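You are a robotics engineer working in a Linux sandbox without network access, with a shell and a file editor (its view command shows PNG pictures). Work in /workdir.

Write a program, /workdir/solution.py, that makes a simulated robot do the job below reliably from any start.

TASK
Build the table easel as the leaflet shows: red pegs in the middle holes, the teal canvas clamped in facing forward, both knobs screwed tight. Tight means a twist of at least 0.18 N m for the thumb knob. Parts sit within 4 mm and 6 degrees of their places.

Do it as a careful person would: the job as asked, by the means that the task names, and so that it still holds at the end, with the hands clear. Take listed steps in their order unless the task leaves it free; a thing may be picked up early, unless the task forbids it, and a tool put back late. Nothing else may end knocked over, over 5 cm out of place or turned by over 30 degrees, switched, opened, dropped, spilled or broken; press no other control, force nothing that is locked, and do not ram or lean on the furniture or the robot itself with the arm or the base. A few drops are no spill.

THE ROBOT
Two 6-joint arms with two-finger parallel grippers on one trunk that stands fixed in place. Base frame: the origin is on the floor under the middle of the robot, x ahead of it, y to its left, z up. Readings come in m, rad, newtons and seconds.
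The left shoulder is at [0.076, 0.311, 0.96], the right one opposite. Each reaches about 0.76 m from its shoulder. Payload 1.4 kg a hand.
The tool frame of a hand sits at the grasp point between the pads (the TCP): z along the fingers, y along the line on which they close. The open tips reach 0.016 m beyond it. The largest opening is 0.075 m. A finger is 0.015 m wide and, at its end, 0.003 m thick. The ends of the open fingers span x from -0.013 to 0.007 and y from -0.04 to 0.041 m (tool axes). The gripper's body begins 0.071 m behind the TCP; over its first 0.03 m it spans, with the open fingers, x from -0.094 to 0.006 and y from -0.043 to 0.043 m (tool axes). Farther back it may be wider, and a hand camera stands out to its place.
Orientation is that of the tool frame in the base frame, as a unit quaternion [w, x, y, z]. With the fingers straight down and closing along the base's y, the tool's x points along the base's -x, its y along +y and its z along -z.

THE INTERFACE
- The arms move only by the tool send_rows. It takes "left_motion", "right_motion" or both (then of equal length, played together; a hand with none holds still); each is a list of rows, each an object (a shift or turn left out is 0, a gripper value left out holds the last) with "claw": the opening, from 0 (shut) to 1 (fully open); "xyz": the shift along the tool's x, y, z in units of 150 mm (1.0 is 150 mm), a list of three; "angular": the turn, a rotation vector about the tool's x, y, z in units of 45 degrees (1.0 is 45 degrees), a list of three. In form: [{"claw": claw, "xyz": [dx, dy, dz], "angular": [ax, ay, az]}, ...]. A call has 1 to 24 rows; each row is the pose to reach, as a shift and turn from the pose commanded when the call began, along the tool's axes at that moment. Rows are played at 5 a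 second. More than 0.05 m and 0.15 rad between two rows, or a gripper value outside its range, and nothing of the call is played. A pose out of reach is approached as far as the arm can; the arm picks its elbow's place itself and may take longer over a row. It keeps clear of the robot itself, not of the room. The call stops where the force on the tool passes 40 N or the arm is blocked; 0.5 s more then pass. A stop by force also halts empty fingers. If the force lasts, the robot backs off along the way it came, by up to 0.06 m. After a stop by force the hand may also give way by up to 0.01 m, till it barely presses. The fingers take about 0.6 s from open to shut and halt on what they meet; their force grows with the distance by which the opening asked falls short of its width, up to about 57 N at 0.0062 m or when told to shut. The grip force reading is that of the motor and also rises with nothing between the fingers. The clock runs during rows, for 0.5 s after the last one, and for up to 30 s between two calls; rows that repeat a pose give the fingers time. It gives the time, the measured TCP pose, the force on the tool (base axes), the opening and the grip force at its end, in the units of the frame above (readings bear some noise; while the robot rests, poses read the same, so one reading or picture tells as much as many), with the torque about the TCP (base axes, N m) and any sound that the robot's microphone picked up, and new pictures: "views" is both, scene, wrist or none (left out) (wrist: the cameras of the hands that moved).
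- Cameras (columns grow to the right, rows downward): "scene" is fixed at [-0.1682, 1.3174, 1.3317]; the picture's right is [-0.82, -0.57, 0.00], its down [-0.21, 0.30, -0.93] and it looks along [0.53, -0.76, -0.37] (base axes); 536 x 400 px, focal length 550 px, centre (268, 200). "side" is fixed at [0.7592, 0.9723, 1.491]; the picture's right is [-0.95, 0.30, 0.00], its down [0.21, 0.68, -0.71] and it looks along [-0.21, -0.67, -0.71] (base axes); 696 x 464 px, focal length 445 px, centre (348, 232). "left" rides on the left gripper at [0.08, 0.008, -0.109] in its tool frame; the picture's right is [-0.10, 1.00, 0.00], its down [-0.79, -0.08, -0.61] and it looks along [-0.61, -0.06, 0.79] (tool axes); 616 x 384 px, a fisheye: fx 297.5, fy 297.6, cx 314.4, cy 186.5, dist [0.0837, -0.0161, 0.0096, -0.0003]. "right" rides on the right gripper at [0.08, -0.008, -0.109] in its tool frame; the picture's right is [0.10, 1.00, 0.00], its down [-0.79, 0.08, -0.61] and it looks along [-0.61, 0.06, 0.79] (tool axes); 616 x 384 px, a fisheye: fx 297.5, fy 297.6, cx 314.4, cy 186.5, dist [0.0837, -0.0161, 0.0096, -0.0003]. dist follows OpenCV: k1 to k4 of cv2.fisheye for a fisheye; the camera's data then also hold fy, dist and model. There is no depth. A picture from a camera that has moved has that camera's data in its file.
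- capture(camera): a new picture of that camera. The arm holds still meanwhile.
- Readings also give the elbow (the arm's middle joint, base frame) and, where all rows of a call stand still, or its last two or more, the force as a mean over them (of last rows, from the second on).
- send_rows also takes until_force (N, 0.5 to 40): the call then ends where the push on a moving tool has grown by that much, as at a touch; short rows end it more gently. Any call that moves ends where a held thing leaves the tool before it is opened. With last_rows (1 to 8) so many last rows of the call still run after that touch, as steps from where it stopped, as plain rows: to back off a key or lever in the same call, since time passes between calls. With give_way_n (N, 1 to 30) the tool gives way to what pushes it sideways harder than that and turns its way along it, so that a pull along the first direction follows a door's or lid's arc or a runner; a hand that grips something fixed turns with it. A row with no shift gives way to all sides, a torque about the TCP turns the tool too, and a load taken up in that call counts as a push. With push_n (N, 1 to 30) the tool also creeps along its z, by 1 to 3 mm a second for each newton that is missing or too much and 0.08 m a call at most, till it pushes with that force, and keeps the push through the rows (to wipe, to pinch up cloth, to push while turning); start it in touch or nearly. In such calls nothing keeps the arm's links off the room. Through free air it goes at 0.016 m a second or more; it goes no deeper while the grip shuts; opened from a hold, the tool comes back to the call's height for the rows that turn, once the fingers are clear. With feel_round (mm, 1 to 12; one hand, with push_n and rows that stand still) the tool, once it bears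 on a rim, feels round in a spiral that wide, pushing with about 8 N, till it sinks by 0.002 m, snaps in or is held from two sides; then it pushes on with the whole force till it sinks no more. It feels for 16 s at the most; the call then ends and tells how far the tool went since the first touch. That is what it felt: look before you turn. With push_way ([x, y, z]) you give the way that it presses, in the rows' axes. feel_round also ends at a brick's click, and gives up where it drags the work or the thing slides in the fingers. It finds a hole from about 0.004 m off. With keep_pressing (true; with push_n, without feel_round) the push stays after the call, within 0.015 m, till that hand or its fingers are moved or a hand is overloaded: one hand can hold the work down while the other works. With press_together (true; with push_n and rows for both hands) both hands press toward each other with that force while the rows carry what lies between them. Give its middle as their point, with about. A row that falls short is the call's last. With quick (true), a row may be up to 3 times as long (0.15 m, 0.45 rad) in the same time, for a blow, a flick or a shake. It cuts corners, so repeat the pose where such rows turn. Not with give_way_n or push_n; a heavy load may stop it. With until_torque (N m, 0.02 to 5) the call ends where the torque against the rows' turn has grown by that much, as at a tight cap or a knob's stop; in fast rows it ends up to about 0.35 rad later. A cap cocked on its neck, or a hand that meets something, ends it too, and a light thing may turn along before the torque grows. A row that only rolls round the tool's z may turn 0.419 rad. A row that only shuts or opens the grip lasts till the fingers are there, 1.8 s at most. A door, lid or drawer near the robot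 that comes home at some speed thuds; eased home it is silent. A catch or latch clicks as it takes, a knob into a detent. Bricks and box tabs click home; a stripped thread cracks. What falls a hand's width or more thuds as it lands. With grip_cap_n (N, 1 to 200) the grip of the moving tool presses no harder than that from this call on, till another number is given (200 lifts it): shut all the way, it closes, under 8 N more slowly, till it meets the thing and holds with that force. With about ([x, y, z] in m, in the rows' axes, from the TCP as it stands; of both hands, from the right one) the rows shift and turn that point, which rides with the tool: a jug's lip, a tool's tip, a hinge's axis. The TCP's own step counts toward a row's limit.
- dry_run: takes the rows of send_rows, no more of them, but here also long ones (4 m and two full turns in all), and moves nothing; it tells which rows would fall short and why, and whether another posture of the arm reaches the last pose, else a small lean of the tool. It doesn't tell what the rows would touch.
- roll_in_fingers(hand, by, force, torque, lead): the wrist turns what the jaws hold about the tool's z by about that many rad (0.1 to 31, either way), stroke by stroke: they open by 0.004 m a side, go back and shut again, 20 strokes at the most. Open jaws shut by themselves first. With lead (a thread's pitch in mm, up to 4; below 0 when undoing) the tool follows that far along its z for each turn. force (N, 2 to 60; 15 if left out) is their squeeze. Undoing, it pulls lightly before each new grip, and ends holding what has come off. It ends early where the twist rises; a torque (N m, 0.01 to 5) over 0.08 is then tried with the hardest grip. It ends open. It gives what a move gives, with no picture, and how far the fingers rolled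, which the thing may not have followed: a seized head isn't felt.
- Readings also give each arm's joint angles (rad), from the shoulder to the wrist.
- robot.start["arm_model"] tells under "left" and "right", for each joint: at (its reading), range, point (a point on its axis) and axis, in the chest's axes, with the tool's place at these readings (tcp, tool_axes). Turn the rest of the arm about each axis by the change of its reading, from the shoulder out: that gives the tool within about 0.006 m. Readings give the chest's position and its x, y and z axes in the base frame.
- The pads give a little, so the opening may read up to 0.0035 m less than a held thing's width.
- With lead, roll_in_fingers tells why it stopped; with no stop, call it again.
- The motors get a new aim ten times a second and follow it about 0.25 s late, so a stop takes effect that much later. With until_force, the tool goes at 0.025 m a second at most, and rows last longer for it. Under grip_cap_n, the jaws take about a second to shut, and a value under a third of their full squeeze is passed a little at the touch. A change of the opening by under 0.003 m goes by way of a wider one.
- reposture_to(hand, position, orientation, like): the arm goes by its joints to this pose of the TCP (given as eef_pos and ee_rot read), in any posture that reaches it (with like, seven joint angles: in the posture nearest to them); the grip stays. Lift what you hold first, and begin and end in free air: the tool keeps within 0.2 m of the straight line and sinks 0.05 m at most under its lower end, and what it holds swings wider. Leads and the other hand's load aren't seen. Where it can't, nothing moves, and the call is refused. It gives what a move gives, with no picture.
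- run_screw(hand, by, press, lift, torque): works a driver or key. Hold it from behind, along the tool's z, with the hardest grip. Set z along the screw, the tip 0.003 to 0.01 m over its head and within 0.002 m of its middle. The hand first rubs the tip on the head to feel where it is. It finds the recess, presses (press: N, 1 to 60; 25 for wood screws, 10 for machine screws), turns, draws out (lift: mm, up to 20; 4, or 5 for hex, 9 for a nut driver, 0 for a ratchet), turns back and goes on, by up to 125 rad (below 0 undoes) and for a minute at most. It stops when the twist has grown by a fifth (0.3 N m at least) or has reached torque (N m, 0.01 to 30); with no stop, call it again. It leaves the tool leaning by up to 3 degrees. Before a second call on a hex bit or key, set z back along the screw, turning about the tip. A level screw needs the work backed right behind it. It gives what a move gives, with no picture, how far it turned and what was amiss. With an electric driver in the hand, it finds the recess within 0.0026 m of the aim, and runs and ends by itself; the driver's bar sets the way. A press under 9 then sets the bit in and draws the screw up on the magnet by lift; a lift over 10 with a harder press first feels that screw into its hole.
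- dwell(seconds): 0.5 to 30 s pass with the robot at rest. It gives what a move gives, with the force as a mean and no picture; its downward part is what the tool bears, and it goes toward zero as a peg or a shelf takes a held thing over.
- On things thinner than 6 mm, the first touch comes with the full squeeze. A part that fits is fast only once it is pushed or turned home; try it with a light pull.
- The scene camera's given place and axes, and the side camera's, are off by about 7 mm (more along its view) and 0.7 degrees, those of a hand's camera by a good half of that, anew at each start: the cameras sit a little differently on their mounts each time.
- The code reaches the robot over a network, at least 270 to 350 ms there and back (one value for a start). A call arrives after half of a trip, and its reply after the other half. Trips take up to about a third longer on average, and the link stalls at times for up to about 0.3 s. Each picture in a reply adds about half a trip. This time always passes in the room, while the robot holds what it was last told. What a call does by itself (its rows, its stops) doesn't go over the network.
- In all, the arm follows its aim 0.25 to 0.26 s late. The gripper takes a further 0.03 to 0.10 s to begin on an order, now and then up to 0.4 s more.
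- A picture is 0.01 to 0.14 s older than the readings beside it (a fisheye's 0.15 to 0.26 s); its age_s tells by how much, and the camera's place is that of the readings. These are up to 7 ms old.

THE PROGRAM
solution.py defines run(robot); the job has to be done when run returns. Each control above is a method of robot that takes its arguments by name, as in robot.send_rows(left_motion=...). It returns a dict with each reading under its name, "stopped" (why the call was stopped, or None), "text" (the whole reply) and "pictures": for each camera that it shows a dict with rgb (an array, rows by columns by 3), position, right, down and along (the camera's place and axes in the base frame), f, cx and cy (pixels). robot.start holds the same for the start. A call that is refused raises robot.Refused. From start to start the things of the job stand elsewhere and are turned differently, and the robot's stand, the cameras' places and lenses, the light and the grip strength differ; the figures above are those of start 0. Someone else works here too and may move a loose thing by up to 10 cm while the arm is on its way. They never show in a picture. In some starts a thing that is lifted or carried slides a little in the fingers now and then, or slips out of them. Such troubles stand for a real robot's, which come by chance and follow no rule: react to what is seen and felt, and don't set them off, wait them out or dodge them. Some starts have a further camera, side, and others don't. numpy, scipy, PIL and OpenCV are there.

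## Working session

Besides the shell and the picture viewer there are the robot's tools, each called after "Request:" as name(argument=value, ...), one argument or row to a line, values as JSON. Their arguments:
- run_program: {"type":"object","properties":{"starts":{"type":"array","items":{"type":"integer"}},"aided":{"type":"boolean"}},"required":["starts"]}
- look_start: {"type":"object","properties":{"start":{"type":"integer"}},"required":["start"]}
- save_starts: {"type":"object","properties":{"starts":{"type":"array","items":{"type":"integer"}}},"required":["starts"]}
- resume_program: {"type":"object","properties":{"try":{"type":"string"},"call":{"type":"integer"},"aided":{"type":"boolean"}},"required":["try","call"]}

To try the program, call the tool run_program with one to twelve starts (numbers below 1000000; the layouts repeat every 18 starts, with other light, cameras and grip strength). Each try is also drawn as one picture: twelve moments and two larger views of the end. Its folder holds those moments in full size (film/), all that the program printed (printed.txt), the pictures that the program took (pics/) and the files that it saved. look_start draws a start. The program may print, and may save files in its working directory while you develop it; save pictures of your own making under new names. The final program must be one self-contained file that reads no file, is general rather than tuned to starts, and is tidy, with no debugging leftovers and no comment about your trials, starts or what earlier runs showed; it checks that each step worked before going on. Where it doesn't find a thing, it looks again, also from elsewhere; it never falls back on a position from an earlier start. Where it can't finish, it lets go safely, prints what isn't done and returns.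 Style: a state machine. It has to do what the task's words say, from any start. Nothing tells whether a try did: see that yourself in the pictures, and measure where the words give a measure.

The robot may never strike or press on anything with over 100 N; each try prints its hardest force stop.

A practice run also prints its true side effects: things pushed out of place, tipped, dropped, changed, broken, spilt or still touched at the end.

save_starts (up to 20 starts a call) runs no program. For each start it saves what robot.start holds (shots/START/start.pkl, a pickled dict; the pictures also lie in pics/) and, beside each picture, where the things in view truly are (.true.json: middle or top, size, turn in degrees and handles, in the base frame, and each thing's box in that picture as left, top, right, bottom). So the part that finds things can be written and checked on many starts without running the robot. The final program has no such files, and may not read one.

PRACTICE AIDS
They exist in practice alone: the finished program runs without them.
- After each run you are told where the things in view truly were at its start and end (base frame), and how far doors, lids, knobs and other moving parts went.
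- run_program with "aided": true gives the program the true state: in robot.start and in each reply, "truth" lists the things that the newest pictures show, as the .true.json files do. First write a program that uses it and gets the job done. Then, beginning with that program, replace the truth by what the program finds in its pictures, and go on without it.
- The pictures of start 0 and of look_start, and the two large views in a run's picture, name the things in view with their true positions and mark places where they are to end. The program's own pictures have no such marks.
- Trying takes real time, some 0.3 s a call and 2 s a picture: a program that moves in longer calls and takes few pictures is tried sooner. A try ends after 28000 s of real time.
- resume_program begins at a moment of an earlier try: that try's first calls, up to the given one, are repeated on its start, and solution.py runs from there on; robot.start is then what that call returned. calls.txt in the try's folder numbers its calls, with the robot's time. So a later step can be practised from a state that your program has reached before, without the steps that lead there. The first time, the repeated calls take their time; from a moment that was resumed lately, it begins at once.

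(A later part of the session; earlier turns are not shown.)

Request:
run_program(
  starts=[175,193,195,197,198,199,200,201,202,203,204,208],
  aided=true,
)

```text
start 175: the program ran to its end; ended at 233 s after 73 calls; force stops 0; side effects: none; picture: runs/028_start175/film.png
truly, at the start (base frame, m): easel foot middle [0.505, 0.132, 0.769], turned -75.0 degrees; easel upright middle [0.481, 0.308, 0.747], turned -93.0 degrees; stop peg middle [0.53, -0.17, 0.747], turned 43.0 degrees; palette cup middle [0.487, -0.319, 0.754], turned 166.0 degrees; easel upright middle [0.509, 0.367, 0.747], turned -89.0 degrees; stop peg middle [0.735, -0.366, 0.747], turned 160.0 degrees; palette cup middle [0.418, -0.241, 0.754], turned 67.0 degrees; easel ledge middle [0.501, 0.47, 0.75], turned -161.0 degrees; teal canvas middle [0.615, -0.118, 0.797], turned -90.0 degrees; canvas clamp middle [0.704, -0.035, 0.748], turned 106.0 degrees; head rail middle [0.49, -0.067, 0.746], turned -29.0 degrees; thumb knob middle [0.691, -0.179, 0.75], turned -40.0 degrees; thumb knob middle [0.346, -0.146, 0.75], turned 30.0 degrees; peg block middle [0.562, -0.275, 0.753], turned -90.0 degrees; canvas block middle [0.615, -0.118, 0.753], turned -90.0 degrees
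truly, at the end (base frame, m): easel foot middle [0.505, 0.132, 0.769], turned -75.0 degrees; easel upright middle [0.481, 0.308, 0.747], turned -93.0 degrees; stop peg middle [0.53, -0.17, 0.747], turned 43.0 degrees; palette cup middle [0.487, -0.319, 0.754], turned 166.0 degrees; easel upright middle [0.529, 0.279, 0.747], turned -91.0 degrees; stop peg middle [0.764, -0.386, 0.747], turned 8.0 degrees; palette cup middle [0.418, -0.241, 0.754], turned 67.0 degrees; easel ledge middle [0.501, 0.47, 0.75], turned -161.0 degrees; teal canvas middle [0.615, -0.118, 0.797], turned -90.0 degrees; canvas clamp middle [0.704, -0.035, 0.748], turned 106.0 degrees; head rail middle [0.49, -0.067, 0.746], turned -29.0 degrees; thumb knob middle [0.691, -0.179, 0.75], turned -40.0 degrees; thumb knob middle [0.346, -0.146, 0.75], turned 30.0 degrees
T38 upright Trouble: the jaws are empty: the upright has slipped out
T72 upright Trouble: the upright is in the way and cannot be moved
T72 upright Trouble: the upright is in the way and cannot be moved
T72 upright Trouble: the upright is in the way and cannot be moved
T72 upright Trouble: the upright is in the way and cannot be moved
T72 upright Trouble: the upright is in the way and cannot be moved
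T72 upright Trouble: the upright is in the way and cannot be moved
T72 upright Trouble: the upright is in the way and cannot be moved
T72 upright Trouble: the upright is in the way and cannot be moved
T72 upright Trouble: the upright is in the way and cannot be moved
T72 upright Trouble: the upright is in the way and cannot be moved
T72 upright Trouble: the upright is in the way and cannot be moved
T72 upright Trouble: the upright is in the way and cannot be moved
end: t 233 done 0 of 12 cpu 76 rss 318

start 193: the program ran to its end; ended at 2765 s after 1188 calls; force stops 0; side effects: none; picture: runs/028_start193/film.png
truly, at the start (base frame, m): easel foot middle [0.505, 0.132, 0.769], turned -75.0 degrees; easel upright middle [0.481, 0.308, 0.747], turned -93.0 degrees; stop peg middle [0.53, -0.17, 0.747], turned 43.0 degrees; palette cup middle [0.487, -0.319, 0.754], turned 166.0 degrees; easel upright middle [0.509, 0.367, 0.747], turned -89.0 degrees; stop peg middle [0.735, -0.366, 0.747], turned 160.0 degrees; palette cup middle [0.418, -0.241, 0.754], turned 67.0 degrees; easel ledge middle [0.501, 0.47, 0.75], turned -161.0 degrees; teal canvas middle [0.615, -0.118, 0.797], turned -90.0 degrees; canvas clamp middle [0.704, -0.035, 0.748], turned 106.0 degrees; head rail middle [0.49, -0.067, 0.746], turned -29.0 degrees; thumb knob middle [0.691, -0.179, 0.75], turned -40.0 degrees; thumb knob middle [0.346, -0.146, 0.75], turned 30.0 degrees; peg block middle [0.562, -0.275, 0.753], turned -90.0 degrees; canvas block middle [0.615, -0.118, 0.753], turned -90.0 degrees
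truly, at the end (base frame, m): easel foot middle [0.469, 0.146, 0.769], turned 39.0 degrees; easel upright middle [0.503, 0.183, 0.888], turned 39.0 degrees; stop peg middle [0.438, 0.105, 0.827], turned 64.0 degrees; palette cup middle [0.563, 0.2, 0.85], turned 84.0 degrees; easel upright middle [0.426, 0.12, 0.888], turned 39.0 degrees; stop peg middle [0.516, 0.168, 0.827], turned 35.0 degrees; palette cup middle [0.398, 0.066, 0.85], turned -164.0 degrees; easel ledge middle [0.48, 0.133, 0.845], turned 39.0 degrees; teal canvas middle [0.473, 0.14, 0.899], turned 39.0 degrees; canvas clamp middle [0.461, 0.155, 0.951], turned 39.0 degrees; head rail middle [0.449, 0.172, 1.003], turned 39.0 degrees; thumb knob middle [0.485, 0.205, 1.019], turned 58.0 degrees; thumb knob middle [0.408, 0.142, 1.019], turned 87.0 degrees
T352 ledge Trouble: no hand can bring the ledge to its place
T515 canvas Trouble: the canvas does not sit in the fingers as it did
T521 canvas Trouble: the canvas does not sit in the fingers as it did
T523 canvas Trouble: the canvas cannot go into its place as it is held
T524 canvas Trouble: the canvas cannot go into its place as it is held
T1052 peg Trouble: the fingers stop 7 mm from their place on the foot
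end: t 2764 done 12 of 12 cpu 223 rss 370

start 195: the program ran to its end; ended at 2702 s after 1151 calls; force stops 0; side effects: none; picture: runs/028_start195/film.png
truly, at the start (base frame, m): easel foot middle [0.511, 0.217, 0.769], turned -5.0 degrees; easel upright middle [0.522, 0.377, 0.747], turned -86.0 degrees; stop peg middle [0.595, -0.18, 0.764], turned -157.0 degrees; palette cup middle [0.434, -0.211, 0.754], turned 21.0 degrees; easel upright middle [0.554, 0.456, 0.747], turned -93.0 degrees; stop peg middle [0.633, -0.081, 0.747], turned 174.0 degrees; palette cup middle [0.477, -0.13, 0.754], turned 64.0 degrees; easel ledge middle [0.571, 0.562, 0.75], turned 17.0 degrees; teal canvas middle [0.712, 0.084, 0.797], turned -113.0 degrees; canvas clamp middle [0.541, 0.022, 0.748], turned 20.0 degrees; head rail middle [0.508, -0.062, 0.746], turned 3.0 degrees; thumb knob middle [0.403, -0.05, 0.75], turned -176.0 degrees; thumb knob middle [0.676, -0.061, 0.75], turned 25.0 degrees; peg block middle [0.608, -0.216, 0.753], turned -103.0 degrees
truly, at the end (base frame, m): easel foot middle [0.474, 0.13, 0.769], turned -107.0 degrees; easel upright middle [0.496, 0.176, 0.888], turned -107.0 degrees; stop peg middle [0.448, 0.086, 0.827], turned 66.0 degrees; palette cup middle [0.428, 0.033, 0.85], turned 111.0 degrees; easel upright middle [0.467, 0.081, 0.888], turned -107.0 degrees; stop peg middle [0.477, 0.181, 0.827], turned -102.0 degrees; palette cup middle [0.489, 0.234, 0.863], turned 120.0 degrees; easel ledge middle [0.458, 0.135, 0.845], turned -107.0 degrees; teal canvas middle [0.467, 0.132, 0.899], turned -106.0 degrees; canvas clamp middle [0.487, 0.127, 0.951], turned -107.0 degrees; head rail middle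 [0.507, 0.121, 1.003], turned 73.0 degrees; thumb knob middle [0.524, 0.167, 1.019], turned -64.0 degrees; thumb knob middle [0.495, 0.073, 1.018], turned 150.0 degrees
T68 upright Trouble: no hand can bring the upright to its place
T185 upright Trouble: the upright stops high in its mortise
T207 upright Trouble: the upright meets nothing at its place
T963 cup Trouble: the jaws are empty: the cup has slipped out
T982 cup Trouble: the fingers stop 7 mm from their place on the cup
T1003 cup Trouble: the cup should hold the jaws 38 mm apart, but they shut to 30 mm
T1075 cup Trouble: the cup is not where it was
T1089 cup Trouble: the cup is not where it was
end: t 2701 done 12 of 12 cpu 169 rss 331

start 197: the program ran to its end; ended at 2318 s after 993 calls; force stops 0; side effects: none; picture: runs/028_start197/film.png
truly, at the start (base frame, m): easel foot middle [0.502, 0.199, 0.769], turned -86.0 degrees; easel upright middle [0.44, 0.357, 0.747], turned -94.0 degrees; stop peg middle [0.404, -0.183, 0.747], turned -130.0 degrees; palette cup middle [0.412, -0.255, 0.754], turned -6.0 degrees; easel upright middle [0.446, 0.407, 0.747], turned -91.0 degrees; stop peg middle [0.544, -0.309, 0.747], turned 95.0 degrees; palette cup middle [0.686, 0.005, 0.754], turned 58.0 degrees; easel ledge middle [0.458, 0.483, 0.75], turned -8.0 degrees; teal canvas middle [0.567, -0.032, 0.797], turned -92.0 degrees; canvas clamp middle [0.343, -0.01, 0.748], turned -72.0 degrees; head rail middle [0.429, -0.125, 0.746], turned -171.0 degrees; thumb knob middle [0.322, -0.165, 0.75], turned 15.0 degrees; thumb knob middle [0.667, -0.203, 0.75], turned -163.0 degrees; canvas block middle [0.567, -0.032, 0.753], turned -92.0 degrees; peg block middle [0.512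, -0.225, 0.753], turned -90.0 degrees
truly, at the end (base frame, m): easel foot middle [0.404, 0.376, 0.769], turned 66.0 degrees; easel upright middle [0.378, 0.333, 0.888], turned 66.0 degrees; stop peg middle [0.395, 0.325, 0.827], turned 72.0 degrees; palette cup middle [0.377, 0.272, 0.85], turned 129.0 degrees; easel upright middle [0.418, 0.424, 0.888], turned 66.0 degrees; stop peg middle [0.436, 0.416, 0.827], turned 42.0 degrees; palette cup middle [0.464, 0.465, 0.85], turned -24.0 degrees; easel ledge middle [0.42, 0.369, 0.845], turned 66.0 degrees; teal canvas middle [0.41, 0.373, 0.899], turned 66.0 degrees; canvas clamp middle [0.393, 0.381, 0.951], turned 66.0 degrees; head rail middle [0.374, 0.389, 1.003], turned -114.0 degrees; thumb knob middle [0.352, 0.345, 1.019], turned 130.0 degrees; thumb knob middle [0.392, 0.435, 1.019], turned -20.0 degrees
T205 ledge Trouble: no hand can bring the ledge to its place
T332 canvas Trouble: the canvas cannot go into its place as it is held
T332 canvas Trouble: the canvas cannot go into its place as it is held
T332 canvas Trouble: the canvas cannot go into its place as it is held
T332 canvas Trouble: the canvas cannot go into its place as it is held
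T887 cup Stopped: the left hand is not where it was sent
T897 cup Stopped: stopped in row 3 (left hand): the arm was blocked (forearm on something outside)
T903 cup Stopped: stopped in row 10 (left hand): the arm was blocked (forearm on something outside)
end: t 2318 done 12 of 12 cpu 143 rss 320

start 198: the program ran to its end; ended at 2480 s after 1060 calls; force stops 0; side effects: none; picture: runs/028_start198/film.png
truly, at the start (base frame, m): easel foot middle [0.528, 0.221, 0.769], turned -94.0 degrees; easel upright middle [0.54, 0.376, 0.747], turned -94.0 degrees; stop peg middle [0.74, 0.046, 0.747], turned 112.0 degrees; palette cup middle [0.427, -0.079, 0.754], turned -113.0 degrees; easel upright middle [0.528, 0.442, 0.747], turned -86.0 degrees; stop peg middle [0.578, -0.293, 0.747], turned -1.0 degrees; palette cup middle [0.568, 0.0, 0.754], turned 176.0 degrees; easel ledge middle [0.55, 0.585, 0.75], turned 143.0 degrees; teal canvas middle [0.665, -0.018, 0.797], turned -90.0 degrees; canvas clamp middle [0.452, 0.021, 0.748], turned 167.0 degrees; head rail middle [0.47, -0.166, 0.746], turned 153.0 degrees; thumb knob middle [0.742, -0.078, 0.75], turned 180.0 degrees; thumb knob middle [0.509, -0.267, 0.75], turned -110.0 degrees; peg block middle [0.612, -0.175, 0.753], turned -90.0 degrees; canvas block middle [0.665, -0.018, 0.753], turned -90.0 degrees
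truly, at the end (base frame, m): easel foot middle [0.493, 0.167, 0.769], turned -94.0 degrees; easel upright middle [0.497, 0.116, 0.888], turned -94.0 degrees; stop peg middle [0.478, 0.117, 0.827], turned -67.0 degrees; palette cup middle [0.469, 0.062, 0.85], turned -25.0 degrees; easel upright middle [0.504, 0.216, 0.888], turned -94.0 degrees; stop peg middle [0.484, 0.217, 0.827], turned 115.0 degrees; palette cup middle [0.483, 0.272, 0.85], turned 98.0 degrees; easel ledge middle [0.476, 0.167, 0.845], turned -94.0 degrees; teal canvas middle [0.487, 0.168, 0.899], turned -93.0 degrees; canvas clamp middle [0.505, 0.166, 0.951], turned -93.0 degrees; head rail middle [0.526, 0.165, 1.003], turned -94.0 degrees; thumb knob middle [0.532, 0.214, 1.018], turned -77.0 degrees; thumb knob middle [0.526, 0.115, 1.018], turned 21.0 degrees
end: t 2479 done 12 of 12 cpu 146 rss 326

start 199: the program ran to its end; ended at 2411 s after 1026 calls; force stops 0; side effects: none; picture: runs/028_start199/film.png
truly, at the start (base frame, m): easel foot middle [0.544, 0.16, 0.769], turned 94.0 degrees; easel upright middle [0.497, 0.352, 0.747], turned -88.0 degrees; stop peg middle [0.57, -0.119, 0.747], turned 8.0 degrees; palette cup middle [0.539, -0.05, 0.754], turned -16.0 degrees; easel upright middle [0.464, 0.412, 0.747], turned -82.0 degrees; stop peg middle [0.466, -0.279, 0.747], turned -116.0 degrees; palette cup middle [0.751, -0.244, 0.754], turned 152.0 degrees; easel ledge middle [0.497, 0.498, 0.75], turned 4.0 degrees; teal canvas middle [0.653, -0.084, 0.797], turned -85.0 degrees; canvas clamp middle [0.434, -0.092, 0.748], turned 49.0 degrees; head rail middle [0.329, -0.069, 0.746], turned -78.0 degrees; thumb knob middle [0.371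, 0.091, 0.75], turned 146.0 degrees; thumb knob middle [0.5, -0.229, 0.75], turned 122.0 degrees
truly, at the end (base frame, m): easel foot middle [0.444, 0.17, 0.769], turned 42.0 degrees; easel upright middle [0.477, 0.208, 0.888], turned -139.0 degrees; stop peg middle [0.489, 0.194, 0.827], turned 44.0 degrees; palette cup middle [0.375, 0.087, 0.85], turned 39.0 degrees; easel upright middle [0.402, 0.142, 0.888], turned -139.0 degrees; stop peg middle [0.415, 0.128, 0.827], turned 48.0 degrees; palette cup middle [0.535, 0.226, 0.85], turned 71.0 degrees; easel ledge middle [0.455, 0.157, 0.845], turned 42.0 degrees; teal canvas middle [0.449, 0.165, 0.899], turned 42.0 degrees; canvas clamp middle [0.436, 0.179, 0.951], turned 42.0 degrees; head rail middle [0.422, 0.195, 1.003], turned 42.0 degrees; thumb knob middle [0.383, 0.164, 1.019], turned -141.0 degrees; thumb knob middle [0.458, 0.23, 1.019], turned -140.0 degrees
T194 peg Trouble: the peg has been moved
T224 peg Trouble: the jaws are empty: the peg has slipped out
end: t 2410 done 12 of 12 cpu 132 rss 327

start 200: the program ran to its end; ended at 2765 s after 1157 calls; force stops 0; side effects: none; picture: runs/028_start200/film.png
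truly, at the start (base frame, m): easel foot middle [0.575, 0.154, 0.769], turned -88.0 degrees; easel upright middle [0.515, 0.347, 0.747], turned -82.0 degrees; stop peg middle [0.58, -0.092, 0.747], turned 128.0 degrees; palette cup middle [0.418, 0.068, 0.754], turned -4.0 degrees; easel upright middle [0.531, 0.407, 0.747], turned -91.0 degrees; stop peg middle [0.695, -0.219, 0.747], turned -95.0 degrees; palette cup middle [0.544, -0.299, 0.754], turned 88.0 degrees; easel ledge middle [0.51, 0.466, 0.75], turned -1.0 degrees; teal canvas middle [0.664, -0.068, 0.797], turned -89.0 degrees; canvas clamp middle [0.404, 0.191, 0.748], turned -110.0 degrees; head rail middle [0.467, -0.076, 0.746], turned -41.0 degrees; thumb knob middle [0.488, -0.248, 0.75], turned 5.0 degrees; thumb knob middle [0.73, -0.102, 0.75], turned 158.0 degrees; peg block middle [0.612, -0.225, 0.753], turned -90.0 degrees
truly, at the end (base frame, m): easel foot middle [0.492, 0.158, 0.769], turned -77.0 degrees; easel upright middle [0.487, 0.208, 0.888], turned -78.0 degrees; stop peg middle [0.491, 0.107, 0.827], turned -80.0 degrees; palette cup middle [0.452, 0.256, 0.85], turned -17.0 degrees; easel upright middle [0.51, 0.111, 0.888], turned -77.0 degrees; stop peg middle [0.469, 0.204, 0.827], turned -70.0 degrees; palette cup middle [0.498, 0.05, 0.85], turned 145.0 degrees; easel ledge middle [0.475, 0.154, 0.845], turned -77.0 degrees; teal canvas middle [0.486, 0.157, 0.899], turned -77.0 degrees; canvas clamp middle [0.503, 0.16, 0.951], turned -77.0 degrees; head rail middle [0.524, 0.165, 1.003], turned -77.0 degrees; thumb knob middle [0.515, 0.214, 1.019], turned 38.0 degrees; thumb knob middle [0.537, 0.117, 1.019], turned -141.0 degrees
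T283 peg Trouble: the peg has been moved
end: t 2765 done 12 of 12 cpu 165 rss 327

start 201: the program ran to its end; ended at 2066 s after 896 calls; force stops 0; side effects: none; picture: runs/028_start201/film.png
truly, at the start (base frame, m): easel foot middle [0.511, 0.277, 0.769], turned -89.0 degrees; easel upright middle [0.469, 0.432, 0.747], turned -96.0 degrees; stop peg middle [0.427, -0.061, 0.747], turned -73.0 degrees; palette cup middle [0.688, -0.125, 0.754], turned 80.0 degrees; easel upright middle [0.47, 0.549, 0.747], turned -89.0 degrees; stop peg middle [0.351, -0.124, 0.747], turned -177.0 degrees; palette cup middle [0.524, -0.011, 0.754], turned -16.0 degrees; easel ledge middle [0.488, 0.667, 0.75], turned 20.0 degrees; teal canvas middle [0.674, 0.067, 0.797], turned -99.0 degrees; canvas clamp middle [0.454, 0.078, 0.749], turned -7.0 degrees; head rail middle [0.332, 0.072, 0.746], turned -84.0 degrees; thumb knob middle [0.45, 0.004, 0.75], turned 108.0 degrees; thumb knob middle [0.365, -0.071, 0.75], turned -139.0 degrees; peg block middle [0.562, -0.125, 0.753], turned -90.0 degrees; canvas block middle [0.674, 0.067, 0.753], turned -99.0 degrees
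truly, at the end (base frame, m): easel foot middle [0.447, 0.309, 0.769], turned -128.0 degrees; easel upright middle [0.484, 0.344, 0.888], turned -128.0 degrees; stop peg middle [0.407, 0.277, 0.827], turned -136.0 degrees; palette cup middle [0.369, 0.236, 0.849], turned 74.0 degrees; easel upright middle [0.422, 0.265, 0.888], turned -128.0 degrees; stop peg middle [0.469, 0.356, 0.827], turned -120.0 degrees; palette cup middle [0.499, 0.404, 0.85], turned -98.0 degrees; easel ledge middle [0.434, 0.32, 0.845], turned -128.0 degrees; teal canvas middle [0.442, 0.314, 0.899], turned -128.0 degrees; canvas clamp middle [0.457, 0.302, 0.951], turned -128.0 degrees; head rail middle [0.474, 0.289, 1.003], turned 52.0 degrees; thumb knob middle [0.445, 0.248, 1.018], turned 158.0 degrees; thumb knob middle [0.506, 0.326, 1.019], turned -51.0 degrees
T201 ledge Trouble: the ledge has been moved
T201 ledge Trouble: no hand can bring the ledge to its place
end: t 2066 done 12 of 12 cpu 134 rss 349

start 202: the program ran to its end; ended at 2585 s after 1117 calls; force stops 0; side effects: none; picture: runs/028_start202/film.png
truly, at the start (base frame, m): easel foot middle [0.361, 0.294, 0.769], turned -89.0 degrees; easel upright middle [0.358, 0.444, 0.747], turned -92.0 degrees; stop peg middle [0.441, -0.023, 0.747], turned -157.0 degrees; palette cup middle [0.665, 0.0, 0.754], turned 77.0 degrees; easel upright middle [0.382, 0.509, 0.747], turned -95.0 degrees; stop peg middle [0.647, -0.088, 0.747], turned 105.0 degrees; palette cup middle [0.37, 0.019, 0.754], turned -110.0 degrees; easel ledge middle [0.416, 0.681, 0.75], turned -115.0 degrees; teal canvas middle [0.637, 0.159, 0.797], turned -91.0 degrees; canvas clamp middle [0.434, 0.114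, 0.749], turned -9.0 degrees; head rail middle [0.266, -0.023, 0.746], turned 84.0 degrees; thumb knob middle [0.516, 0.029, 0.75], turned -47.0 degrees; thumb knob middle [0.366, -0.092, 0.75], turned -59.0 degrees; canvas block middle [0.637, 0.159, 0.753], turned -91.0 degrees; peg block middle [0.462, -0.125, 0.753], turned -90.0 degrees
truly, at the end (base frame, m): easel foot middle [0.398, 0.172, 0.769], turned -141.0 degrees; easel upright middle [0.364, 0.134, 0.888], turned -141.0 degrees; stop peg middle [0.429, 0.212, 0.827], turned -115.0 degrees; palette cup middle [0.47, 0.251, 0.85], turned -5.0 degrees; easel upright middle [0.442, 0.197, 0.888], turned -141.0 degrees; stop peg middle [0.352, 0.15, 0.827], turned -167.0 degrees; palette cup middle [0.305, 0.117, 0.85], turned -86.0 degrees; easel ledge middle [0.387, 0.184, 0.845], turned -141.0 degrees; teal canvas middle [0.393, 0.177, 0.899], turned -141.0 degrees; canvas clamp middle [0.406, 0.162, 0.951], turned -141.0 degrees; head rail middle [0.42, 0.146, 1.003], turned -141.0 degrees; thumb knob middle [0.383, 0.112, 1.018], turned 1.0 degrees; thumb knob middle [0.46, 0.175, 1.018], turned 38.0 degrees
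T164 peg Trouble: the peg has been moved
T198 peg Stopped: the arm fell short of its way
T204 peg Stopped: the arm fell short of its way
T226 peg Stopped: the arm fell short of its way
T232 peg Stopped: the arm fell short of its way
T357 ledge Trouble: no hand can bring the ledge to its place
T372 ledge Trouble: no hand can bring the ledge to its place
T389 ledge Trouble: no hand can bring the ledge to its place
end: t 2585 done 12 of 12 cpu 254 rss 331

start 203: the program ran to its end; ended at 2196 s after 943 calls; force stops 0; side effects: none; picture: runs/028_start203/film.png
truly, at the start (base frame, m): easel foot middle [0.511, 0.158, 0.769], turned -88.0 degrees; easel upright middle [0.474, 0.339, 0.747], turned -97.0 degrees; stop peg middle [0.534, -0.037, 0.747], turned 66.0 degrees; palette cup middle [0.429, -0.203, 0.754], turned 31.0 degrees; easel upright middle [0.47, 0.418, 0.747], turned -96.0 degrees; stop peg middle [0.62, -0.239, 0.747], turned 166.0 degrees; palette cup middle [0.614, -0.312, 0.754], turned -18.0 degrees; easel ledge middle [0.47, 0.512, 0.75], turned -7.0 degrees; teal canvas middle [0.664, -0.067, 0.797], turned -112.0 degrees; canvas clamp middle [0.416, -0.015, 0.749], turned -11.0 degrees; head rail middle [0.514, -0.116, 0.746], turned 175.0 degrees; thumb knob middle [0.391, -0.113, 0.75], turned -3.0 degrees; thumb knob middle [0.351, -0.165, 0.75], turned -51.0 degrees; peg block middle [0.562, -0.225, 0.753], turned -90.0 degrees; canvas block middle [0.664, -0.067, 0.753], turned -112.0 degrees
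truly, at the end (base frame, m): easel foot middle [0.459, 0.172, 0.769], turned -138.0 degrees; easel upright middle [0.427, 0.133, 0.888], turned -138.0 degrees; stop peg middle [0.413, 0.149, 0.827], turned -142.0 degrees; palette cup middle [0.526, 0.255, 0.85], turned 12.0 degrees; easel upright middle [0.501, 0.2, 0.888], turned -138.0 degrees; stop peg middle [0.488, 0.215, 0.827], turned -110.0 degrees; palette cup middle [0.369, 0.114, 0.85], turned -6.0 degrees; easel ledge middle [0.448, 0.184, 0.845], turned -138.0 degrees; teal canvas middle [0.455, 0.177, 0.899], turned -138.0 degrees; canvas clamp middle [0.468, 0.163, 0.951], turned -138.0 degrees; head rail middle [0.482, 0.148, 1.003], turned -139.0 degrees; thumb knob middle [0.446, 0.112, 1.019], turned 40.0 degrees; thumb knob middle [0.521, 0.178, 1.019], turned 2.0 degrees
T28 upright Trouble: the upright has been moved
T443 knob Trouble: the knob is not where it was
end: t 2196 done 12 of 12 cpu 119 rss 315

start 204: the program ran to its end; ended at 2165 s after 916 calls; force stops 0; side effects: none; picture: runs/028_start204/film.png
truly, at the start (base frame, m): easel foot middle [0.475, 0.273, 0.769], turned -80.0 degrees; easel upright middle [0.434, 0.465, 0.747], turned -90.0 degrees; stop peg middle [0.449, -0.073, 0.747], turned 104.0 degrees; palette cup middle [0.324, 0.083, 0.754], turned 100.0 degrees; easel upright middle [0.423, 0.523, 0.747], turned -88.0 degrees; stop peg middle [0.533, -0.186, 0.764], turned -121.0 degrees; palette cup middle [0.322, -0.014, 0.754], turned 160.0 degrees; easel ledge middle [0.447, 0.616, 0.75], turned -15.0 degrees; teal canvas middle [0.565, 0.032, 0.797], turned -90.0 degrees; canvas clamp middle [0.463, 0.028, 0.748], turned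 82.0 degrees; head rail middle [0.307, 0.268, 0.746], turned -99.0 degrees; thumb knob middle [0.39, 0.023, 0.75], turned -82.0 degrees; thumb knob middle [0.696, 0.12, 0.75], turned -61.0 degrees; peg block middle [0.545, -0.166, 0.753], turned -121.0 degrees; canvas block middle [0.565, 0.032, 0.753], turned -90.0 degrees
truly, at the end (base frame, m): easel foot middle [0.443, 0.222, 0.769], turned 37.0 degrees; easel upright middle [0.399, 0.198, 0.888], turned 37.0 degrees; stop peg middle [0.49, 0.243, 0.827], turned 13.0 degrees; palette cup middle [0.539, 0.272, 0.85], turned -43.0 degrees; easel upright middle [0.478, 0.258, 0.888], turned 37.0 degrees; stop peg middle [0.411, 0.183, 0.827], turned 64.0 degrees; palette cup middle [0.369, 0.145, 0.849], turned -90.0 degrees; easel ledge middle [0.453, 0.209, 0.844], turned 37.0 degrees; teal canvas middle [0.445, 0.215, 0.899], turned 37.0 degrees; canvas clamp middle [0.435, 0.232, 0.951], turned 37.0 degrees; head rail middle [0.423, 0.249, 1.003], turned -143.0 degrees; thumb knob middle [0.382, 0.22, 1.019], turned -10.0 degrees; thumb knob middle [0.461, 0.28, 1.019], turned -5.0 degrees
T748 peg Trouble: the jaws are empty: the foot has slipped out
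T776 peg Stopped: the arm fell short of its way
end: t 2165 done 12 of 12 cpu 144 rss 350

start 208: the program ran to its end; ended at 1955 s after 861 calls; force stops 0; side effects: none; picture: runs/028_start208/film.png
truly, at the start (base frame, m): easel foot middle [0.529, 0.32, 0.769], turned -100.0 degrees; easel upright middle [0.477, 0.499, 0.747], turned -87.0 degrees; stop peg middle [0.491, -0.034, 0.747], turned -61.0 degrees; palette cup middle [0.685, 0.135, 0.754], turned 105.0 degrees; easel upright middle [0.468, 0.579, 0.747], turned -86.0 degrees; stop peg middle [0.369, -0.067, 0.747], turned -52.0 degrees; palette cup middle [0.529, 0.096, 0.754], turned -116.0 degrees; easel ledge middle [0.457, 0.699, 0.75], turned -158.0 degrees; teal canvas middle [0.615, 0.082, 0.797], turned -90.0 degrees; canvas clamp middle [0.387, 0.09, 0.748], turned -179.0 degrees; head rail middle [0.759, -0.102, 0.746], turned -154.0 degrees; thumb knob middle [0.694, 0.031, 0.75], turned -59.0 degrees; thumb knob middle [0.438, -0.044, 0.75], turned -27.0 degrees; canvas block middle [0.615, 0.082, 0.753], turned -90.0 degrees
truly, at the end (base frame, m): easel foot middle [0.458, 0.384, 0.769], turned -106.0 degrees; easel upright middle [0.478, 0.43, 0.888], turned -106.0 degrees; stop peg middle [0.432, 0.34, 0.827], turned -114.0 degrees; palette cup middle [0.47, 0.49, 0.85], turned 73.0 degrees; easel upright middle [0.451, 0.334, 0.888], turned -106.0 degrees; stop peg middle [0.459, 0.435, 0.827], turned -95.0 degrees; palette cup middle [0.413, 0.286, 0.849], turned -43.0 degrees; easel ledge middle [0.442, 0.388, 0.845], turned -106.0 degrees; teal canvas middle [0.451, 0.385, 0.899], turned -105.0 degrees; canvas clamp middle [0.47, 0.381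, 0.951], turned -106.0 degrees; head rail middle [0.491, 0.376, 1.003], turned -106.0 degrees; thumb knob middle [0.479, 0.327, 1.019], turned 33.0 degrees; thumb knob middle [0.506, 0.422, 1.019], turned 83.0 degrees
T28 upright Trouble: the upright has been moved
end: t 1955 done 12 of 12 cpu 124 rss 340
```

```bash
cd /workdir && export OMP_NUM_THREADS=1 OPENBLAS_NUM_THREADS=1 PYTHONPATH=$PYTHONPATH:/workdir; grep -a -v "cand " runs/028_start175/log.txt | sed -n 1,75p | cut -c1-200; echo; awk '/== FETCH cup/{f=1} f' runs/028_start195/log.txt | grep -a "^==\|Trouble\|search\|opening\|take\|in hand\|released\|misplacement cup\|entered" | grep -av CHOOSE | cut -c1-220 | head -90
```

```text
== SURVEY upright 0 call 0 t 0 cpu 1
   teal 0.3520867
   teal 0.0
== CHOOSE upright 0 call 26 t 49 cpu 24
== SWEEP upright 0 call 26 t 49 cpu 24
  far [('peg', array([ 733.0, -366.1,  747.0])), ('clamp', array([ 699.0,  -32.7,  748.5]))]
   plan peg [[1, 5]] to 712 -420 158 worth 0.23
  take upright 0.99 left 23 skew 0 [ 367.5  -55.3  747.0]
  wide fit leaflet 0.53 0.72 93 1.9 False [  -8.0    1.7    0.1]
  look l 28 foo 0.89/108 lea 0.72/93 led 0.94/120 upr 0.97/134 upr 0.95/114
  look l 30 foo 0.90/93 lea 0.70/80 led 0.88/166 upr 0.97/153 upr 0.87/117
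  grip miss [   2.0   -0.7    1.3   -0.1    0.3   -0.0]
  opening 18.9
  look l 36 foo 0.85/117 lea 0.67/85 led 0.94/135 upr 0.90/133 upr 1.00/126
  in hand change [  -0.1    0.7    0.8    0.7    0.0   -0.4]
Trouble while trying to push a part to where a hand can take it: the jaws are empty: the upright has slipped out
   at send:1263 < play:1290 < follow:1314 < travel:1326 < go:2426 < set_down:2553 < take:3683 < sweep:3634
== RECOVER upright 0 call 38 t 98 cpu 28
== CHOOSE upright 0 call 38 t 98 cpu 28
== SEARCH upright 0 call 38 t 98 cpu 28
  look l 40 foo 0.88/183 upr 0.01/95 upr 0.84/42
  look l 43 foo 0.89/205 lea 0.65/30 led 0.96/52 upr 0.00/87 upr 0.70/73 cla 0.82/64
  look l 46 foo 0.97/146 lea 0.77/27 upr 0.00/49 upr 0.99/148
  wide fit leaflet 0.73 0.90 43 1.1 False [   6.4    0.5    0.3]
  look l 48 foo 0.91/143 lea 0.90/43 upr 0.00/48 upr 0.85/128
  wide fit foot 0.30 0.88 156 29.9 False [  -2.5   11.2    2.9]
  wide fit canvas block 0.50 0.84 33 1.0 False [   1.0    6.1    0.0]
  look r 52 foo 0.88/156 lea 0.57/157 upr 0.00/83 upr 0.79/40 can 0.84/33 rai 0.80/13
   on easel upright 0 0.17 301
   on easel upright 5 0.17 290
   on easel upright 11 0.16 297
   on easel upright 16 0.14 297
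   on easel upright 22 0.16 316
   on easel upright 27 0.15 315
   on easel upright 32 0.16 313
   on easel upright 38 0.16 319
  search upright True [ 522.3  281.0  747.0]  [([0.481, 0.308, 0.747], -93.0, 90), ([0.529, 0.279, 0.747], -91.0, 90)]
== CHOOSE upright 0 call 52 t 138 cpu 34
== SWEEP upright 0 call 52 t 138 cpu 34
  far [('peg', array([ 733.0, -366.1,  747.0])), ('clamp', array([ 699.4,  -32.4,  748.5]))]
   plan peg [[1, 5]] to 712 -420 159 worth 0.24
   plan peg [[1, 5]] to 712 -420 159 worth 0.24
   plan clamp [[7, 6], [0, 3]] to 707 12 136 worth 0.30
   plan clamp [[0, 9], [7, 3]] to 692 75 123 worth 0.32
   plan peg [[1, 5]] to 712 -420 159 worth 0.24
  look r 55 can 0.94/30 can 0.95/7 cla 0.72/94 peg 0.91/33 kno 0.81/35
  look r 57 can 0.84/31 can 0.97/11 cla 0.67/89 peg 0.93/35 kno 0.91/34
  look r 59 can 0.74/17 cla 0.68/51 peg 0.94/35 kno 0.88/32
  push peg right [  -3.6   -9.3    0.0] 60 [ 733.6 -365.1  747.0] [([0.53, -0.17, 0.747], 43.0, 90), ([0.735, -0.366, 0.747], 160.0, 90)]
  look r 65 can 0.62/33 can 0.96/8 peg 0.00/35
  pushed [ 711.7 -421.0  747.0] off [   0.0    0.0    0.0    0.0    0.0    0.0] [([0.53, -0.17, 0.747], 43.0, 90), ([0.764, -0.386, 0.747], 8.0, 90)] None
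== CHOOSE upright 0 call 65 t 178 cpu 43
== SEARCH upright 0 call 65 t 178 cpu 43
  wide fit peg block 0.36 0.91 67 8.6 False [  -4.5   -1.3   -5.7]
  look r 67 peg 0.91/67 cup 1.00/13 cup 1.00/40
  wide fit peg block 0.26 0.77 31 2.1 False [   0.7    7.2    0.5]
  look r 70 peg 0.77/31 peg 0.00/32
  look r 72 can 0.70/9 peg 0.94/71 cup 0.43/7
  search peg True [ 761.7 -379.0  747.0]  [([0.53, -0.17, 0.747], 43.0, 90), ([0.764, -0.386, 0.747], 8.0, 90)]
== CHOOSE upright 0 call 72 t 198 cpu 44
== SWEEP upright 0 call 72 t 198 cpu 44
  far [('peg', array([ 761.7, -379.0,  747.0])), ('clamp', array([ 699.8,  -33.3,  748.4]))]
   plan peg [[0, 4]] to 712 -384 -171 worth 0.32
   plan peg [[0, 4]] to 712 -384 -171 worth 0.32
   plan clamp [[7, 6], [0, 4]] to 701 18 135 worth 0.35
   plan clamp [[0, 9], [7, 5]] to 703 78 131 worth 0.37
   plan clamp [[0, 9], [7, 3]] to 693 74 123 worth 0.31
   plan clamp [[0, 1], [0, 8], [7, 3]] to 690 84 123 worth 0.34
== CHOOSE upright 0 call 72 t 198 cpu 51
== FETCH upright 0 call 72 t 198 cpu 51
  fetch upright 0.98 False
== CLEAR upright 0 call 72 t 198 cpu 53
  clear upright []
Trouble while trying to move a part out of the way: the upright is in the way and cannot be moved
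   at clear:3775

== FETCH cup 10 call 950 t 2188 cpu 127
  take cup 1.29 left 7 skew 0 
  opening 36.4
Trouble while trying to pick up the next part: the jaws are empty: the cup has slipped out
   at send:1263 < play:1290 < follow:1314 < line:1344 < pick:2521 < pick:3701 < take:3680 < fetch:3731
== RECOVER cup 11 call 963 t 2228 cpu 129
== SEARCH cup 11 call 963 t 2228 cpu 129
  search cup True [ 440.8 -148.5  754.0]  [([0.434, -0.211, 0.754], 21.0, 0), ([0.444, -0.159, 0.754], -150.0, 180)]
== SWEEP cup 11 call 972 t 2253 cpu 131
== FETCH cup 11 call 972 t 2253 cpu 131
  take cup 1.29 left 7 skew 0 
Trouble while trying to pick up the next part: the fingers stop 7 mm from their place on the cup
   at close_on:2503 < grip:2488 < pick:2516 < pick:3701 < take:3680 < fetch:3731
== RECOVER cup 11 call 982 t 2284 cpu 133
== SEARCH cup 11 call 984 t 2288 cpu 134
  search cup True [ 443.4 -147.5  754.0]  [([0.434, -0.211, 0.754], 21.0, 0), ([0.444, -0.159, 0.754], -150.0, 180)]
== SWEEP cup 11 call 995 t 2323 cpu 136
== FETCH cup 11 call 995 t 2323 cpu 136
  take cup 1.27 left 9 skew 0 
  opening 30.0
Trouble while trying to pick up the next part: the cup should hold the jaws 38 mm apart, but they shut to 30 mm
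   at lose:2348 < close_on:2510 < grip:2488 < pick:2516 < pick:3701 < take:3680 < fetch:3731
== RECOVER cup 11 call 1003 t 2342 cpu 137
== SEARCH cup 11 call 1003 t 2342 cpu 137
  search cup True [ 442.5 -148.7  754.0]  [([0.434, -0.211, 0.754], 21.0, 0), ([0.446, -0.157, 0.754], -148.0, 180)]
== SWEEP cup 11 call 1013 t 2372 cpu 140
== FETCH cup 11 call 1013 t 2372 cpu 140
  take cup 1.27 right 9 skew 0 
  opening 36.6
  in hand change [  -0.5   -0.1   -0.6   -0.1    1.0    0.0]
== FIT cup 11 call 1025 t 2403 cpu 142
  entered cup 0 [   1.5    1.1]
released [   0.1    0.1    0.6   -0.1    0.5    0.0] [([0.382, 0.19, 0.85], 44.0, 7), ([0.446, -0.157, 0.754], -148.0, 180)] [([0.49, 0.184, 0.769], -174.0, 0)]
== CHECK cup 11 call 1050 t 2445 cpu 146
  misplacement cup [  -0.1   -0.7   -0.5] 5.0
  misplacement cup [  -0.1   -0.7   -0.5] 5.0
== FETCH cup 10 call 1050 t 2445 cpu 146
== ARRANGE cup 10 call 1050 t 2445 cpu 147
  opening 27.8
== FETCH cup 10 call 1071 t 2493 cpu 151
  take cup 0.91 left 7 skew 0 
Trouble while trying to pick up the next part: the cup is not where it was
   at lose:2348 < confirm:2475 < grip:2487 < pick:2516 < pick:3701 < take:3680 < fetch:3731
== RECOVER cup 10 call 1075 t 2501 cpu 152
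== SEARCH cup 10 call 1075 t 2501 cpu 152
  search cup True [ 446.4 -149.5  753.9]  [([0.428, 0.033, 0.85], 111.0, 7), ([0.446, -0.157, 0.754], -148.0, 180)]
== SWEEP cup 10 call 1083 t 2524 cpu 154
== FETCH cup 10 call 1083 t 2524 cpu 154
  take cup 0.91 left 9 skew 0 
Trouble while trying to pick up the next part: the cup is not where it was
   at lose:2348 < confirm:2475 < grip:2487 < pick:2516 < pick:3701 < take:3680 < fetch:3731
== RECOVER cup 10 call 1089 t 2541 cpu 156
== SEARCH cup 10 call 1091 t 2546 cpu 157
  search cup True [ 444.6 -147.8  754.0]  [([0.428, 0.033, 0.85], 111.0, 7), ([0.446, -0.157, 0.754], -148.0, 180)]
== SWEEP cup 10 call 1101 t 2580 cpu 161
== FETCH cup 10 call 1101 t 2580 cpu 161
  take cup 0.92 left 6 skew 0 
  opening 35.6
  in hand change [   1.5   -0.3   -2.7   -0.3    2.0    0.0]
== FIT cup 10 call 1113 t 2606 cpu 162
  entered cup 0 [   0.1   -1.7]
released [   1.9   -1.2    0.9    0.1    0.0    0.0] [([0.428, 0.033, 0.85], 111.0, 7), ([0.489, 0.234, 0.863], 120.0, 173)] [([0.474, 0.13, 0.769], -107.0, 0)]
== CHECK cup 10 call 1136 t 2655 cpu 166
  misplacement cup [   2.4   -0.0   -0.9] 4.8
  misplacement cup [   2.4   -0.0   -0.9] 4.8
== CHECK peg 2 call 1136 t 2655 cpu 166
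== CHECK peg 3 call 1141 t 2668 cpu 167
== CHECK canvas 5 call 1141 t 2668 cpu 167
== INSPECT canvas 5 call 1141 t 2668 cpu 167
  misplacement cup [   2.3    0.0   -0.9] 4.8
  misplacement cup [   0.8    0.2   -0.2] 3.4
== LEAVE canvas 5 call 1149 t 2693 cpu 169
  misplacement cup [   2.3    0.0   -0.9] 4.8
  misplacement cup [   0.8    0.2   -0.2] 3.4
```

```bash
cd /workdir && sed -n 1,205p src/m_pushing.py
```

```text
from l_screwing import *

# ---------------------------------------------------------------- pushing things along the table

STRIDE, STRIDES = 0.01, 10
STAND_OFF = 0.007
STICK_GRASPS = [g for z in (0.22, 0.19, 0.16)
                for g in grasps(vec(0, 0, z), EX, EY, (30, 15, 0, -15, -30), 0.005, 0.020)
                if g.T[2, 0] < 0]


def planar(points):
    """Points on the table as complex numbers."""
    return points[..., 0] + 1j * points[..., 1]


def spatial(z, height=0.0):
    return np.stack([np.real(z), np.imag(z), np.full(np.shape(z), height)], -1)


def ground_poses(z, u):
    """Poses on the table from places and headings."""
    poses = np.tile(np.eye(4), np.shape(z) + (1, 1))
    poses[..., :3, :3], poses[..., :3, 3] = axis_turns(2, np.angle(u)), spatial(z, TABLE_Z)
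    return poses


def ground_of(body):
    T = laid_flat(body, body.pose) @ inv(LYING[body.kind])
    return planar(T[:3, 3]), planar(T[:3, 0])


class Pushes:
    """The pushes that a lying thing can be given, and the places and headings that they take it
    to, stride by stride, all in its own frame. A push off its middle turns it."""

    def __init__(self, kind):
        shape = SHAPES[kind]
        points = planar(apply(LYING[kind], shape.probes))
        self.outline = planar(thinned(apply(LYING[kind], shape.probes)[:, :2]))
        centre = planar(apply(LYING[kind], vec(0, 0, 0.008) if kind == "peg" else shape.middle))
        count, rows = 24 if kind in ("knob", "cup") else 4, []
        for way in np.exp(2j * np.pi * np.arange(count) / count):
            extent = (points - centre) / way
            for share in (-0.8, -0.4, 0, 0.4, 0.8) if extent.imag.max() > 0.05 else (0,):
                rows.append((way * (extent.real.min() + 1j * share * extent.imag.max()), way))
        contact, self.ways = np.array(rows).T
        self.contacts, z, u, track = centre + contact, centre, 1, []
        for _ in range(STRIDES):
            arm = u * contact
            spin = STRIDE * (arm.conj() * self.ways).imag / (np.abs(arm) ** 2 + 0.8 * shape.radius ** 2)
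            z, u = z + STRIDE * self.ways - 1j * spin * arm, u * np.exp(1j * spin)
            track.append((z - u * centre, u))
        self.places, self.headings = np.transpose(track, (1, 2, 0))
        self.tips = self.contacts[:, None] + self.ways[:, None] * (STRIDE * np.arange(STRIDES + 1) - 0.016)
        self.sticking = np.abs(np.angle(self.headings)) < rad(32)
        self.barred = []

    def bar(self, body, number, stride):
        """Leave this push of the body, as it lies now, and those like it out of further plans."""
        z, u = ground_of(body)
        self.barred.append((z + u * self.tips[number, 0], u * self.ways[number], stride // 2))

    def plan(self, belief, body, worth_at, pusher, most):
        """A few pushes that take the body to where it is worth something, each as its number and
        its strides; None if there are no such pushes."""
        grid = clearance_map(belief.placed([body, *belief.riders(body), *belief.arms.values()]))

        def room(z):
            return clearance_at(grid, z.real, z.imag)

        z, u = (np.array([value]) for value in ground_of(body))
        needed = min(0.008, room(z + u * self.outline).min() - 0.002)
        cost, plans, seen = np.zeros(1), np.zeros((1, 0, 2), int), []
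        for _ in range(most):
            z, u = z[:, None, None], u[:, None, None]
            Z, U, tips = z + u * self.places, u * self.headings, z + u * self.tips
            gaps = room(Z[..., None] + U[..., None] * self.outline).min(-1)
            free = (room(tips) > 0.017) & (np.abs(tips - planar(arm_base(pusher.arm.hand))) < pusher.reach)
            free = free[..., :1] & free[..., 1:] & (gaps > needed) & (belief.table.depth(spatial(Z, TABLE_Z)) < -0.06)
            for tip, way, stride in self.barred:
                free[..., stride:] &= (np.abs(tips[..., :1] - tip) > 0.018) | (np.abs(u * self.ways[:, None] - way) > 0.4)
            n, m, k = np.nonzero(np.cumprod(free & self.sticking, -1))
            tolls = np.cumsum(STRIDE * (1 + 3 * np.clip(1 - gaps / 0.02, 0, 1)), -1)
            cost, plans = cost[n] + 0.1 + tolls[n, m, k], np.hstack([plans[n], np.c_[m, k][:, None]])
            z, u = Z[n, m, k], U[n, m, k]
            keys = np.round(z / 0.012) + 1000 * np.round(np.angle(u) / 0.2)
            order = np.argsort(cost)
            keep = order[np.unique(keys[order], return_index=True)[1]]
            keep = belief.random.permutation(keep[~np.isin(keys[keep], seen)])[:1200]
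            z, u, cost, plans, seen = z[keep], u[keep], cost[keep], plans[keep], np.r_[seen, keys[keep]]
            if not len(z):
                return None
            worth = worth_at(ground_poses(z, u) @ LYING[body.kind])
            if worth.max() > 0:
                best = np.argmax(np.where(worth > 0, worth - 2 * cost, -np.inf))
                print("   plan", body.kind, plans[best].tolist(), "to %.0f %.0f %.0f" % (z[best].real * 1e3, z[best].imag * 1e3, np.degrees(np.angle(u[best]))), "worth %.2f" % worth[best])  #D
                return plans[best]
        return None


def pick_worth(kind, poses, obstacles, least_gap):
    """For each pose of a lying part, by how much a hand is at ease picking it up there."""
    opening = opening_for(GRASPS[kind][0].width, 0.01)
    tools, costs = map(np.array, zip(*[(tool, grasp.cost) for grasp in GRASPS[kind]
                                       for tool in level_tools(kind, grasp)]))
    usable = hand_gaps(poses[0] @ tools, opening, [], True) > 0.004
    tools, costs = poses[:, None] @ tools[usable], costs[usable]
    worth = ease(np.maximum(*(nominal_spare(hand, tools) for hand in HANDS))) - costs
    result = np.full(len(poses), -1.0)
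    for best in np.argsort(-worth, axis=1).T[:12:2]:
        k = np.flatnonzero((worth[np.arange(len(poses)), best] > 0.6) & (result <= 0))
        gaps = np.min([shape_gap(shape, tools[k, best[k]], still, T, 0.02) for still, T in obstacles
                       for shape in (jaws(round(opening * 1000)), PALM, CAMERA)], axis=0)
        result[k] = np.where(gaps > least_gap, worth[k, best[k]] - 0.6 + 15 * (gaps - least_gap), -1)
    return result


class Pusher:
    """What an arm pushes with: an upright in this grasp, or else its shut fingers."""

    def __init__(self, arm, grasp=None):
        self.arm, self.grasp = arm, grasp
        self.shape, self.local = (SHAPES["upright"], inv(grasp.T)) if grasp else (jaws(0), np.eye(4))
        self.reach = 0.82 if grasp else 0.705

    def stances(self, point, way):
        """Poses of the tool that have the tip at this point of the table, each with its cost."""
        out, found = unit((point - arm_base(self.arm.hand)) * vec(1, 1, 0)), []
        if self.grasp:
            for lean, quarter in itertools.product(rad((0, 10, 20, 30)), range(4)):
                up = EZ * np.cos(lean) - out * np.sin(lean)
                T = frame(point, up, np.cross(np.cross(EZ, way), up)) @ turn(EZ, quarter * np.pi / 2)
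                found.append((T @ shift(0, 0, -0.005), 0.8 * abs(up @ way) + 0.3 * lean + 0.1 * (quarter % 2)))
        else:
            for tilt, roll in itertools.product(rad((15, 30, 42, 52)), rad((-45, 0, 45))):
                T = frame(point, out * np.sin(tilt) - EZ * np.cos(tilt), np.cross(EZ, out)) @ turn(EZ, roll)
                found.append((T @ shift(0, 0, 0.003 - TIP_REACH), 0.1 * abs(roll)))
        poses, costs = map(np.array, zip(*found))
        poses[:, 2, 3] += (0.0025 if self.grasp else 0.005) - lowest(self.shape, poses)
        return poses @ inv(self.local), costs


class Push:
    """One push of a body. tool is the pose in which the pusher first touches it, or None if the
    arm cannot make the push."""

    def __init__(self, belief, body, pushes, number, stride, pusher):
        self.belief, self.body, self.pusher, self.arm = belief, body, pusher, pusher.arm
        z, u = ground_of(body)
        self.start, self.way = body.middle, spatial(u * pushes.ways[number])
        self.length, self.worth, self.tool = STRIDE * (stride + 1), -1.0, None
        self.motion = (ground_poses(z + u * pushes.places[number, stride], u * pushes.headings[number, stride])
                       @ inv(ground_poses(z, u)))
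        self.moving = [body] + belief.riders(body)
        tools, costs = pusher.stances(spatial(z + u * pushes.contacts[number], TABLE_Z), self.way)
        reachable = self.arm.solve(tools)[1] > 0
        for tool, cost in zip(tools[reachable], costs[reachable]):
            worth, tool = self.judge(tool)
            if worth > 0 and (self.tool is None or worth - cost > self.worth):
                self.worth, self.tool = worth - cost, tool

    def path(self, tool):
        """The tool's poses: over the start, at the start, at the end and over the end."""
        before, rise = -STAND_OFF * self.way, 0.035 * EZ
        return np.array([moved(tool, step) for step in (
            before + rise, before, self.length * self.way, self.length * self.way + before + rise)])

    def judge(self, tool):
        pusher, body = self.pusher, self.body
        tools = np.array([moved(tool, -back * self.way) for back in np.arange(0, 0.04, 0.001)])
        tool = tools[np.argmax(shape_gap(pusher.shape, tools @ pusher.local, body.shape, body.pose, 0.01) > 0)]
        Q, spare = self.arm.solve(self.path(tool))
        if spare.min() < 0.08:
            return -1.0, tool
        load = pusher.grasp and (pusher.shape, pusher.local)
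        opening = pusher.grasp.width if pusher.grasp else 0.0
        rest = self.belief.placed(self.moving + list(self.belief.arms.values()))
        Q = np.vstack([Q, np.linspace(Q[1], Q[2], 5)[1:-1]])
        hand_gap = Room(self.arm, opening, rest).gaps(Q, True).min()
        if hand_gap < (0.012 if load else 0.006):
            return -1.0, tool
        gap = min(Room(self.arm, opening, rest, load).gaps(Q, True).min(),
                  Room(self.arm, opening, placed_as(self.moving), load).gaps(Q[:2], True).min() + 0.002)
        return (float(ease(spare.min())) - 20 * (FAR - hand_gap) if gap > 0.005 else -1.0), tool

    def make(self, hands):
        """Come down behind the body, push it while the other hand watches, and see where it is."""
        arm, body, belief = self.arm, self.body, self.belief
        stick, watcher = belief.held(arm), arm
        hands.go(arm, self.path(self.tool)[0], speed=0.12, opening=None if stick else 0.0)
        if stick:
            hands.look(arm, stick)
            ends = [self.start, apply(self.motion, self.start)]
            if hands.watch(hands.other(arm), ends, [body, stick], self.path(self.tool)):
                watcher = hands.other(arm)
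        for k in (0, 1, 1):
            fit = hands.look(watcher, body)
            if fit.lines > 10 and fit.quality < NO_FIT or norm(body.middle - self.start) > 0.015:
                hands.lose(body, "is not where it was")
            hands.hover(arm, self.path(self.corrected())[k])
        print("  push", body.kind, arm.hand, self.way * 10, "%.0f" % (self.length * 1e3), body.middle * 1e3, tr(hands.robot.last, body.kind))  #D
        path = self.path(self.corrected())
        poses = [self.motion @ b.pose for b in self.moving]
        try:
```

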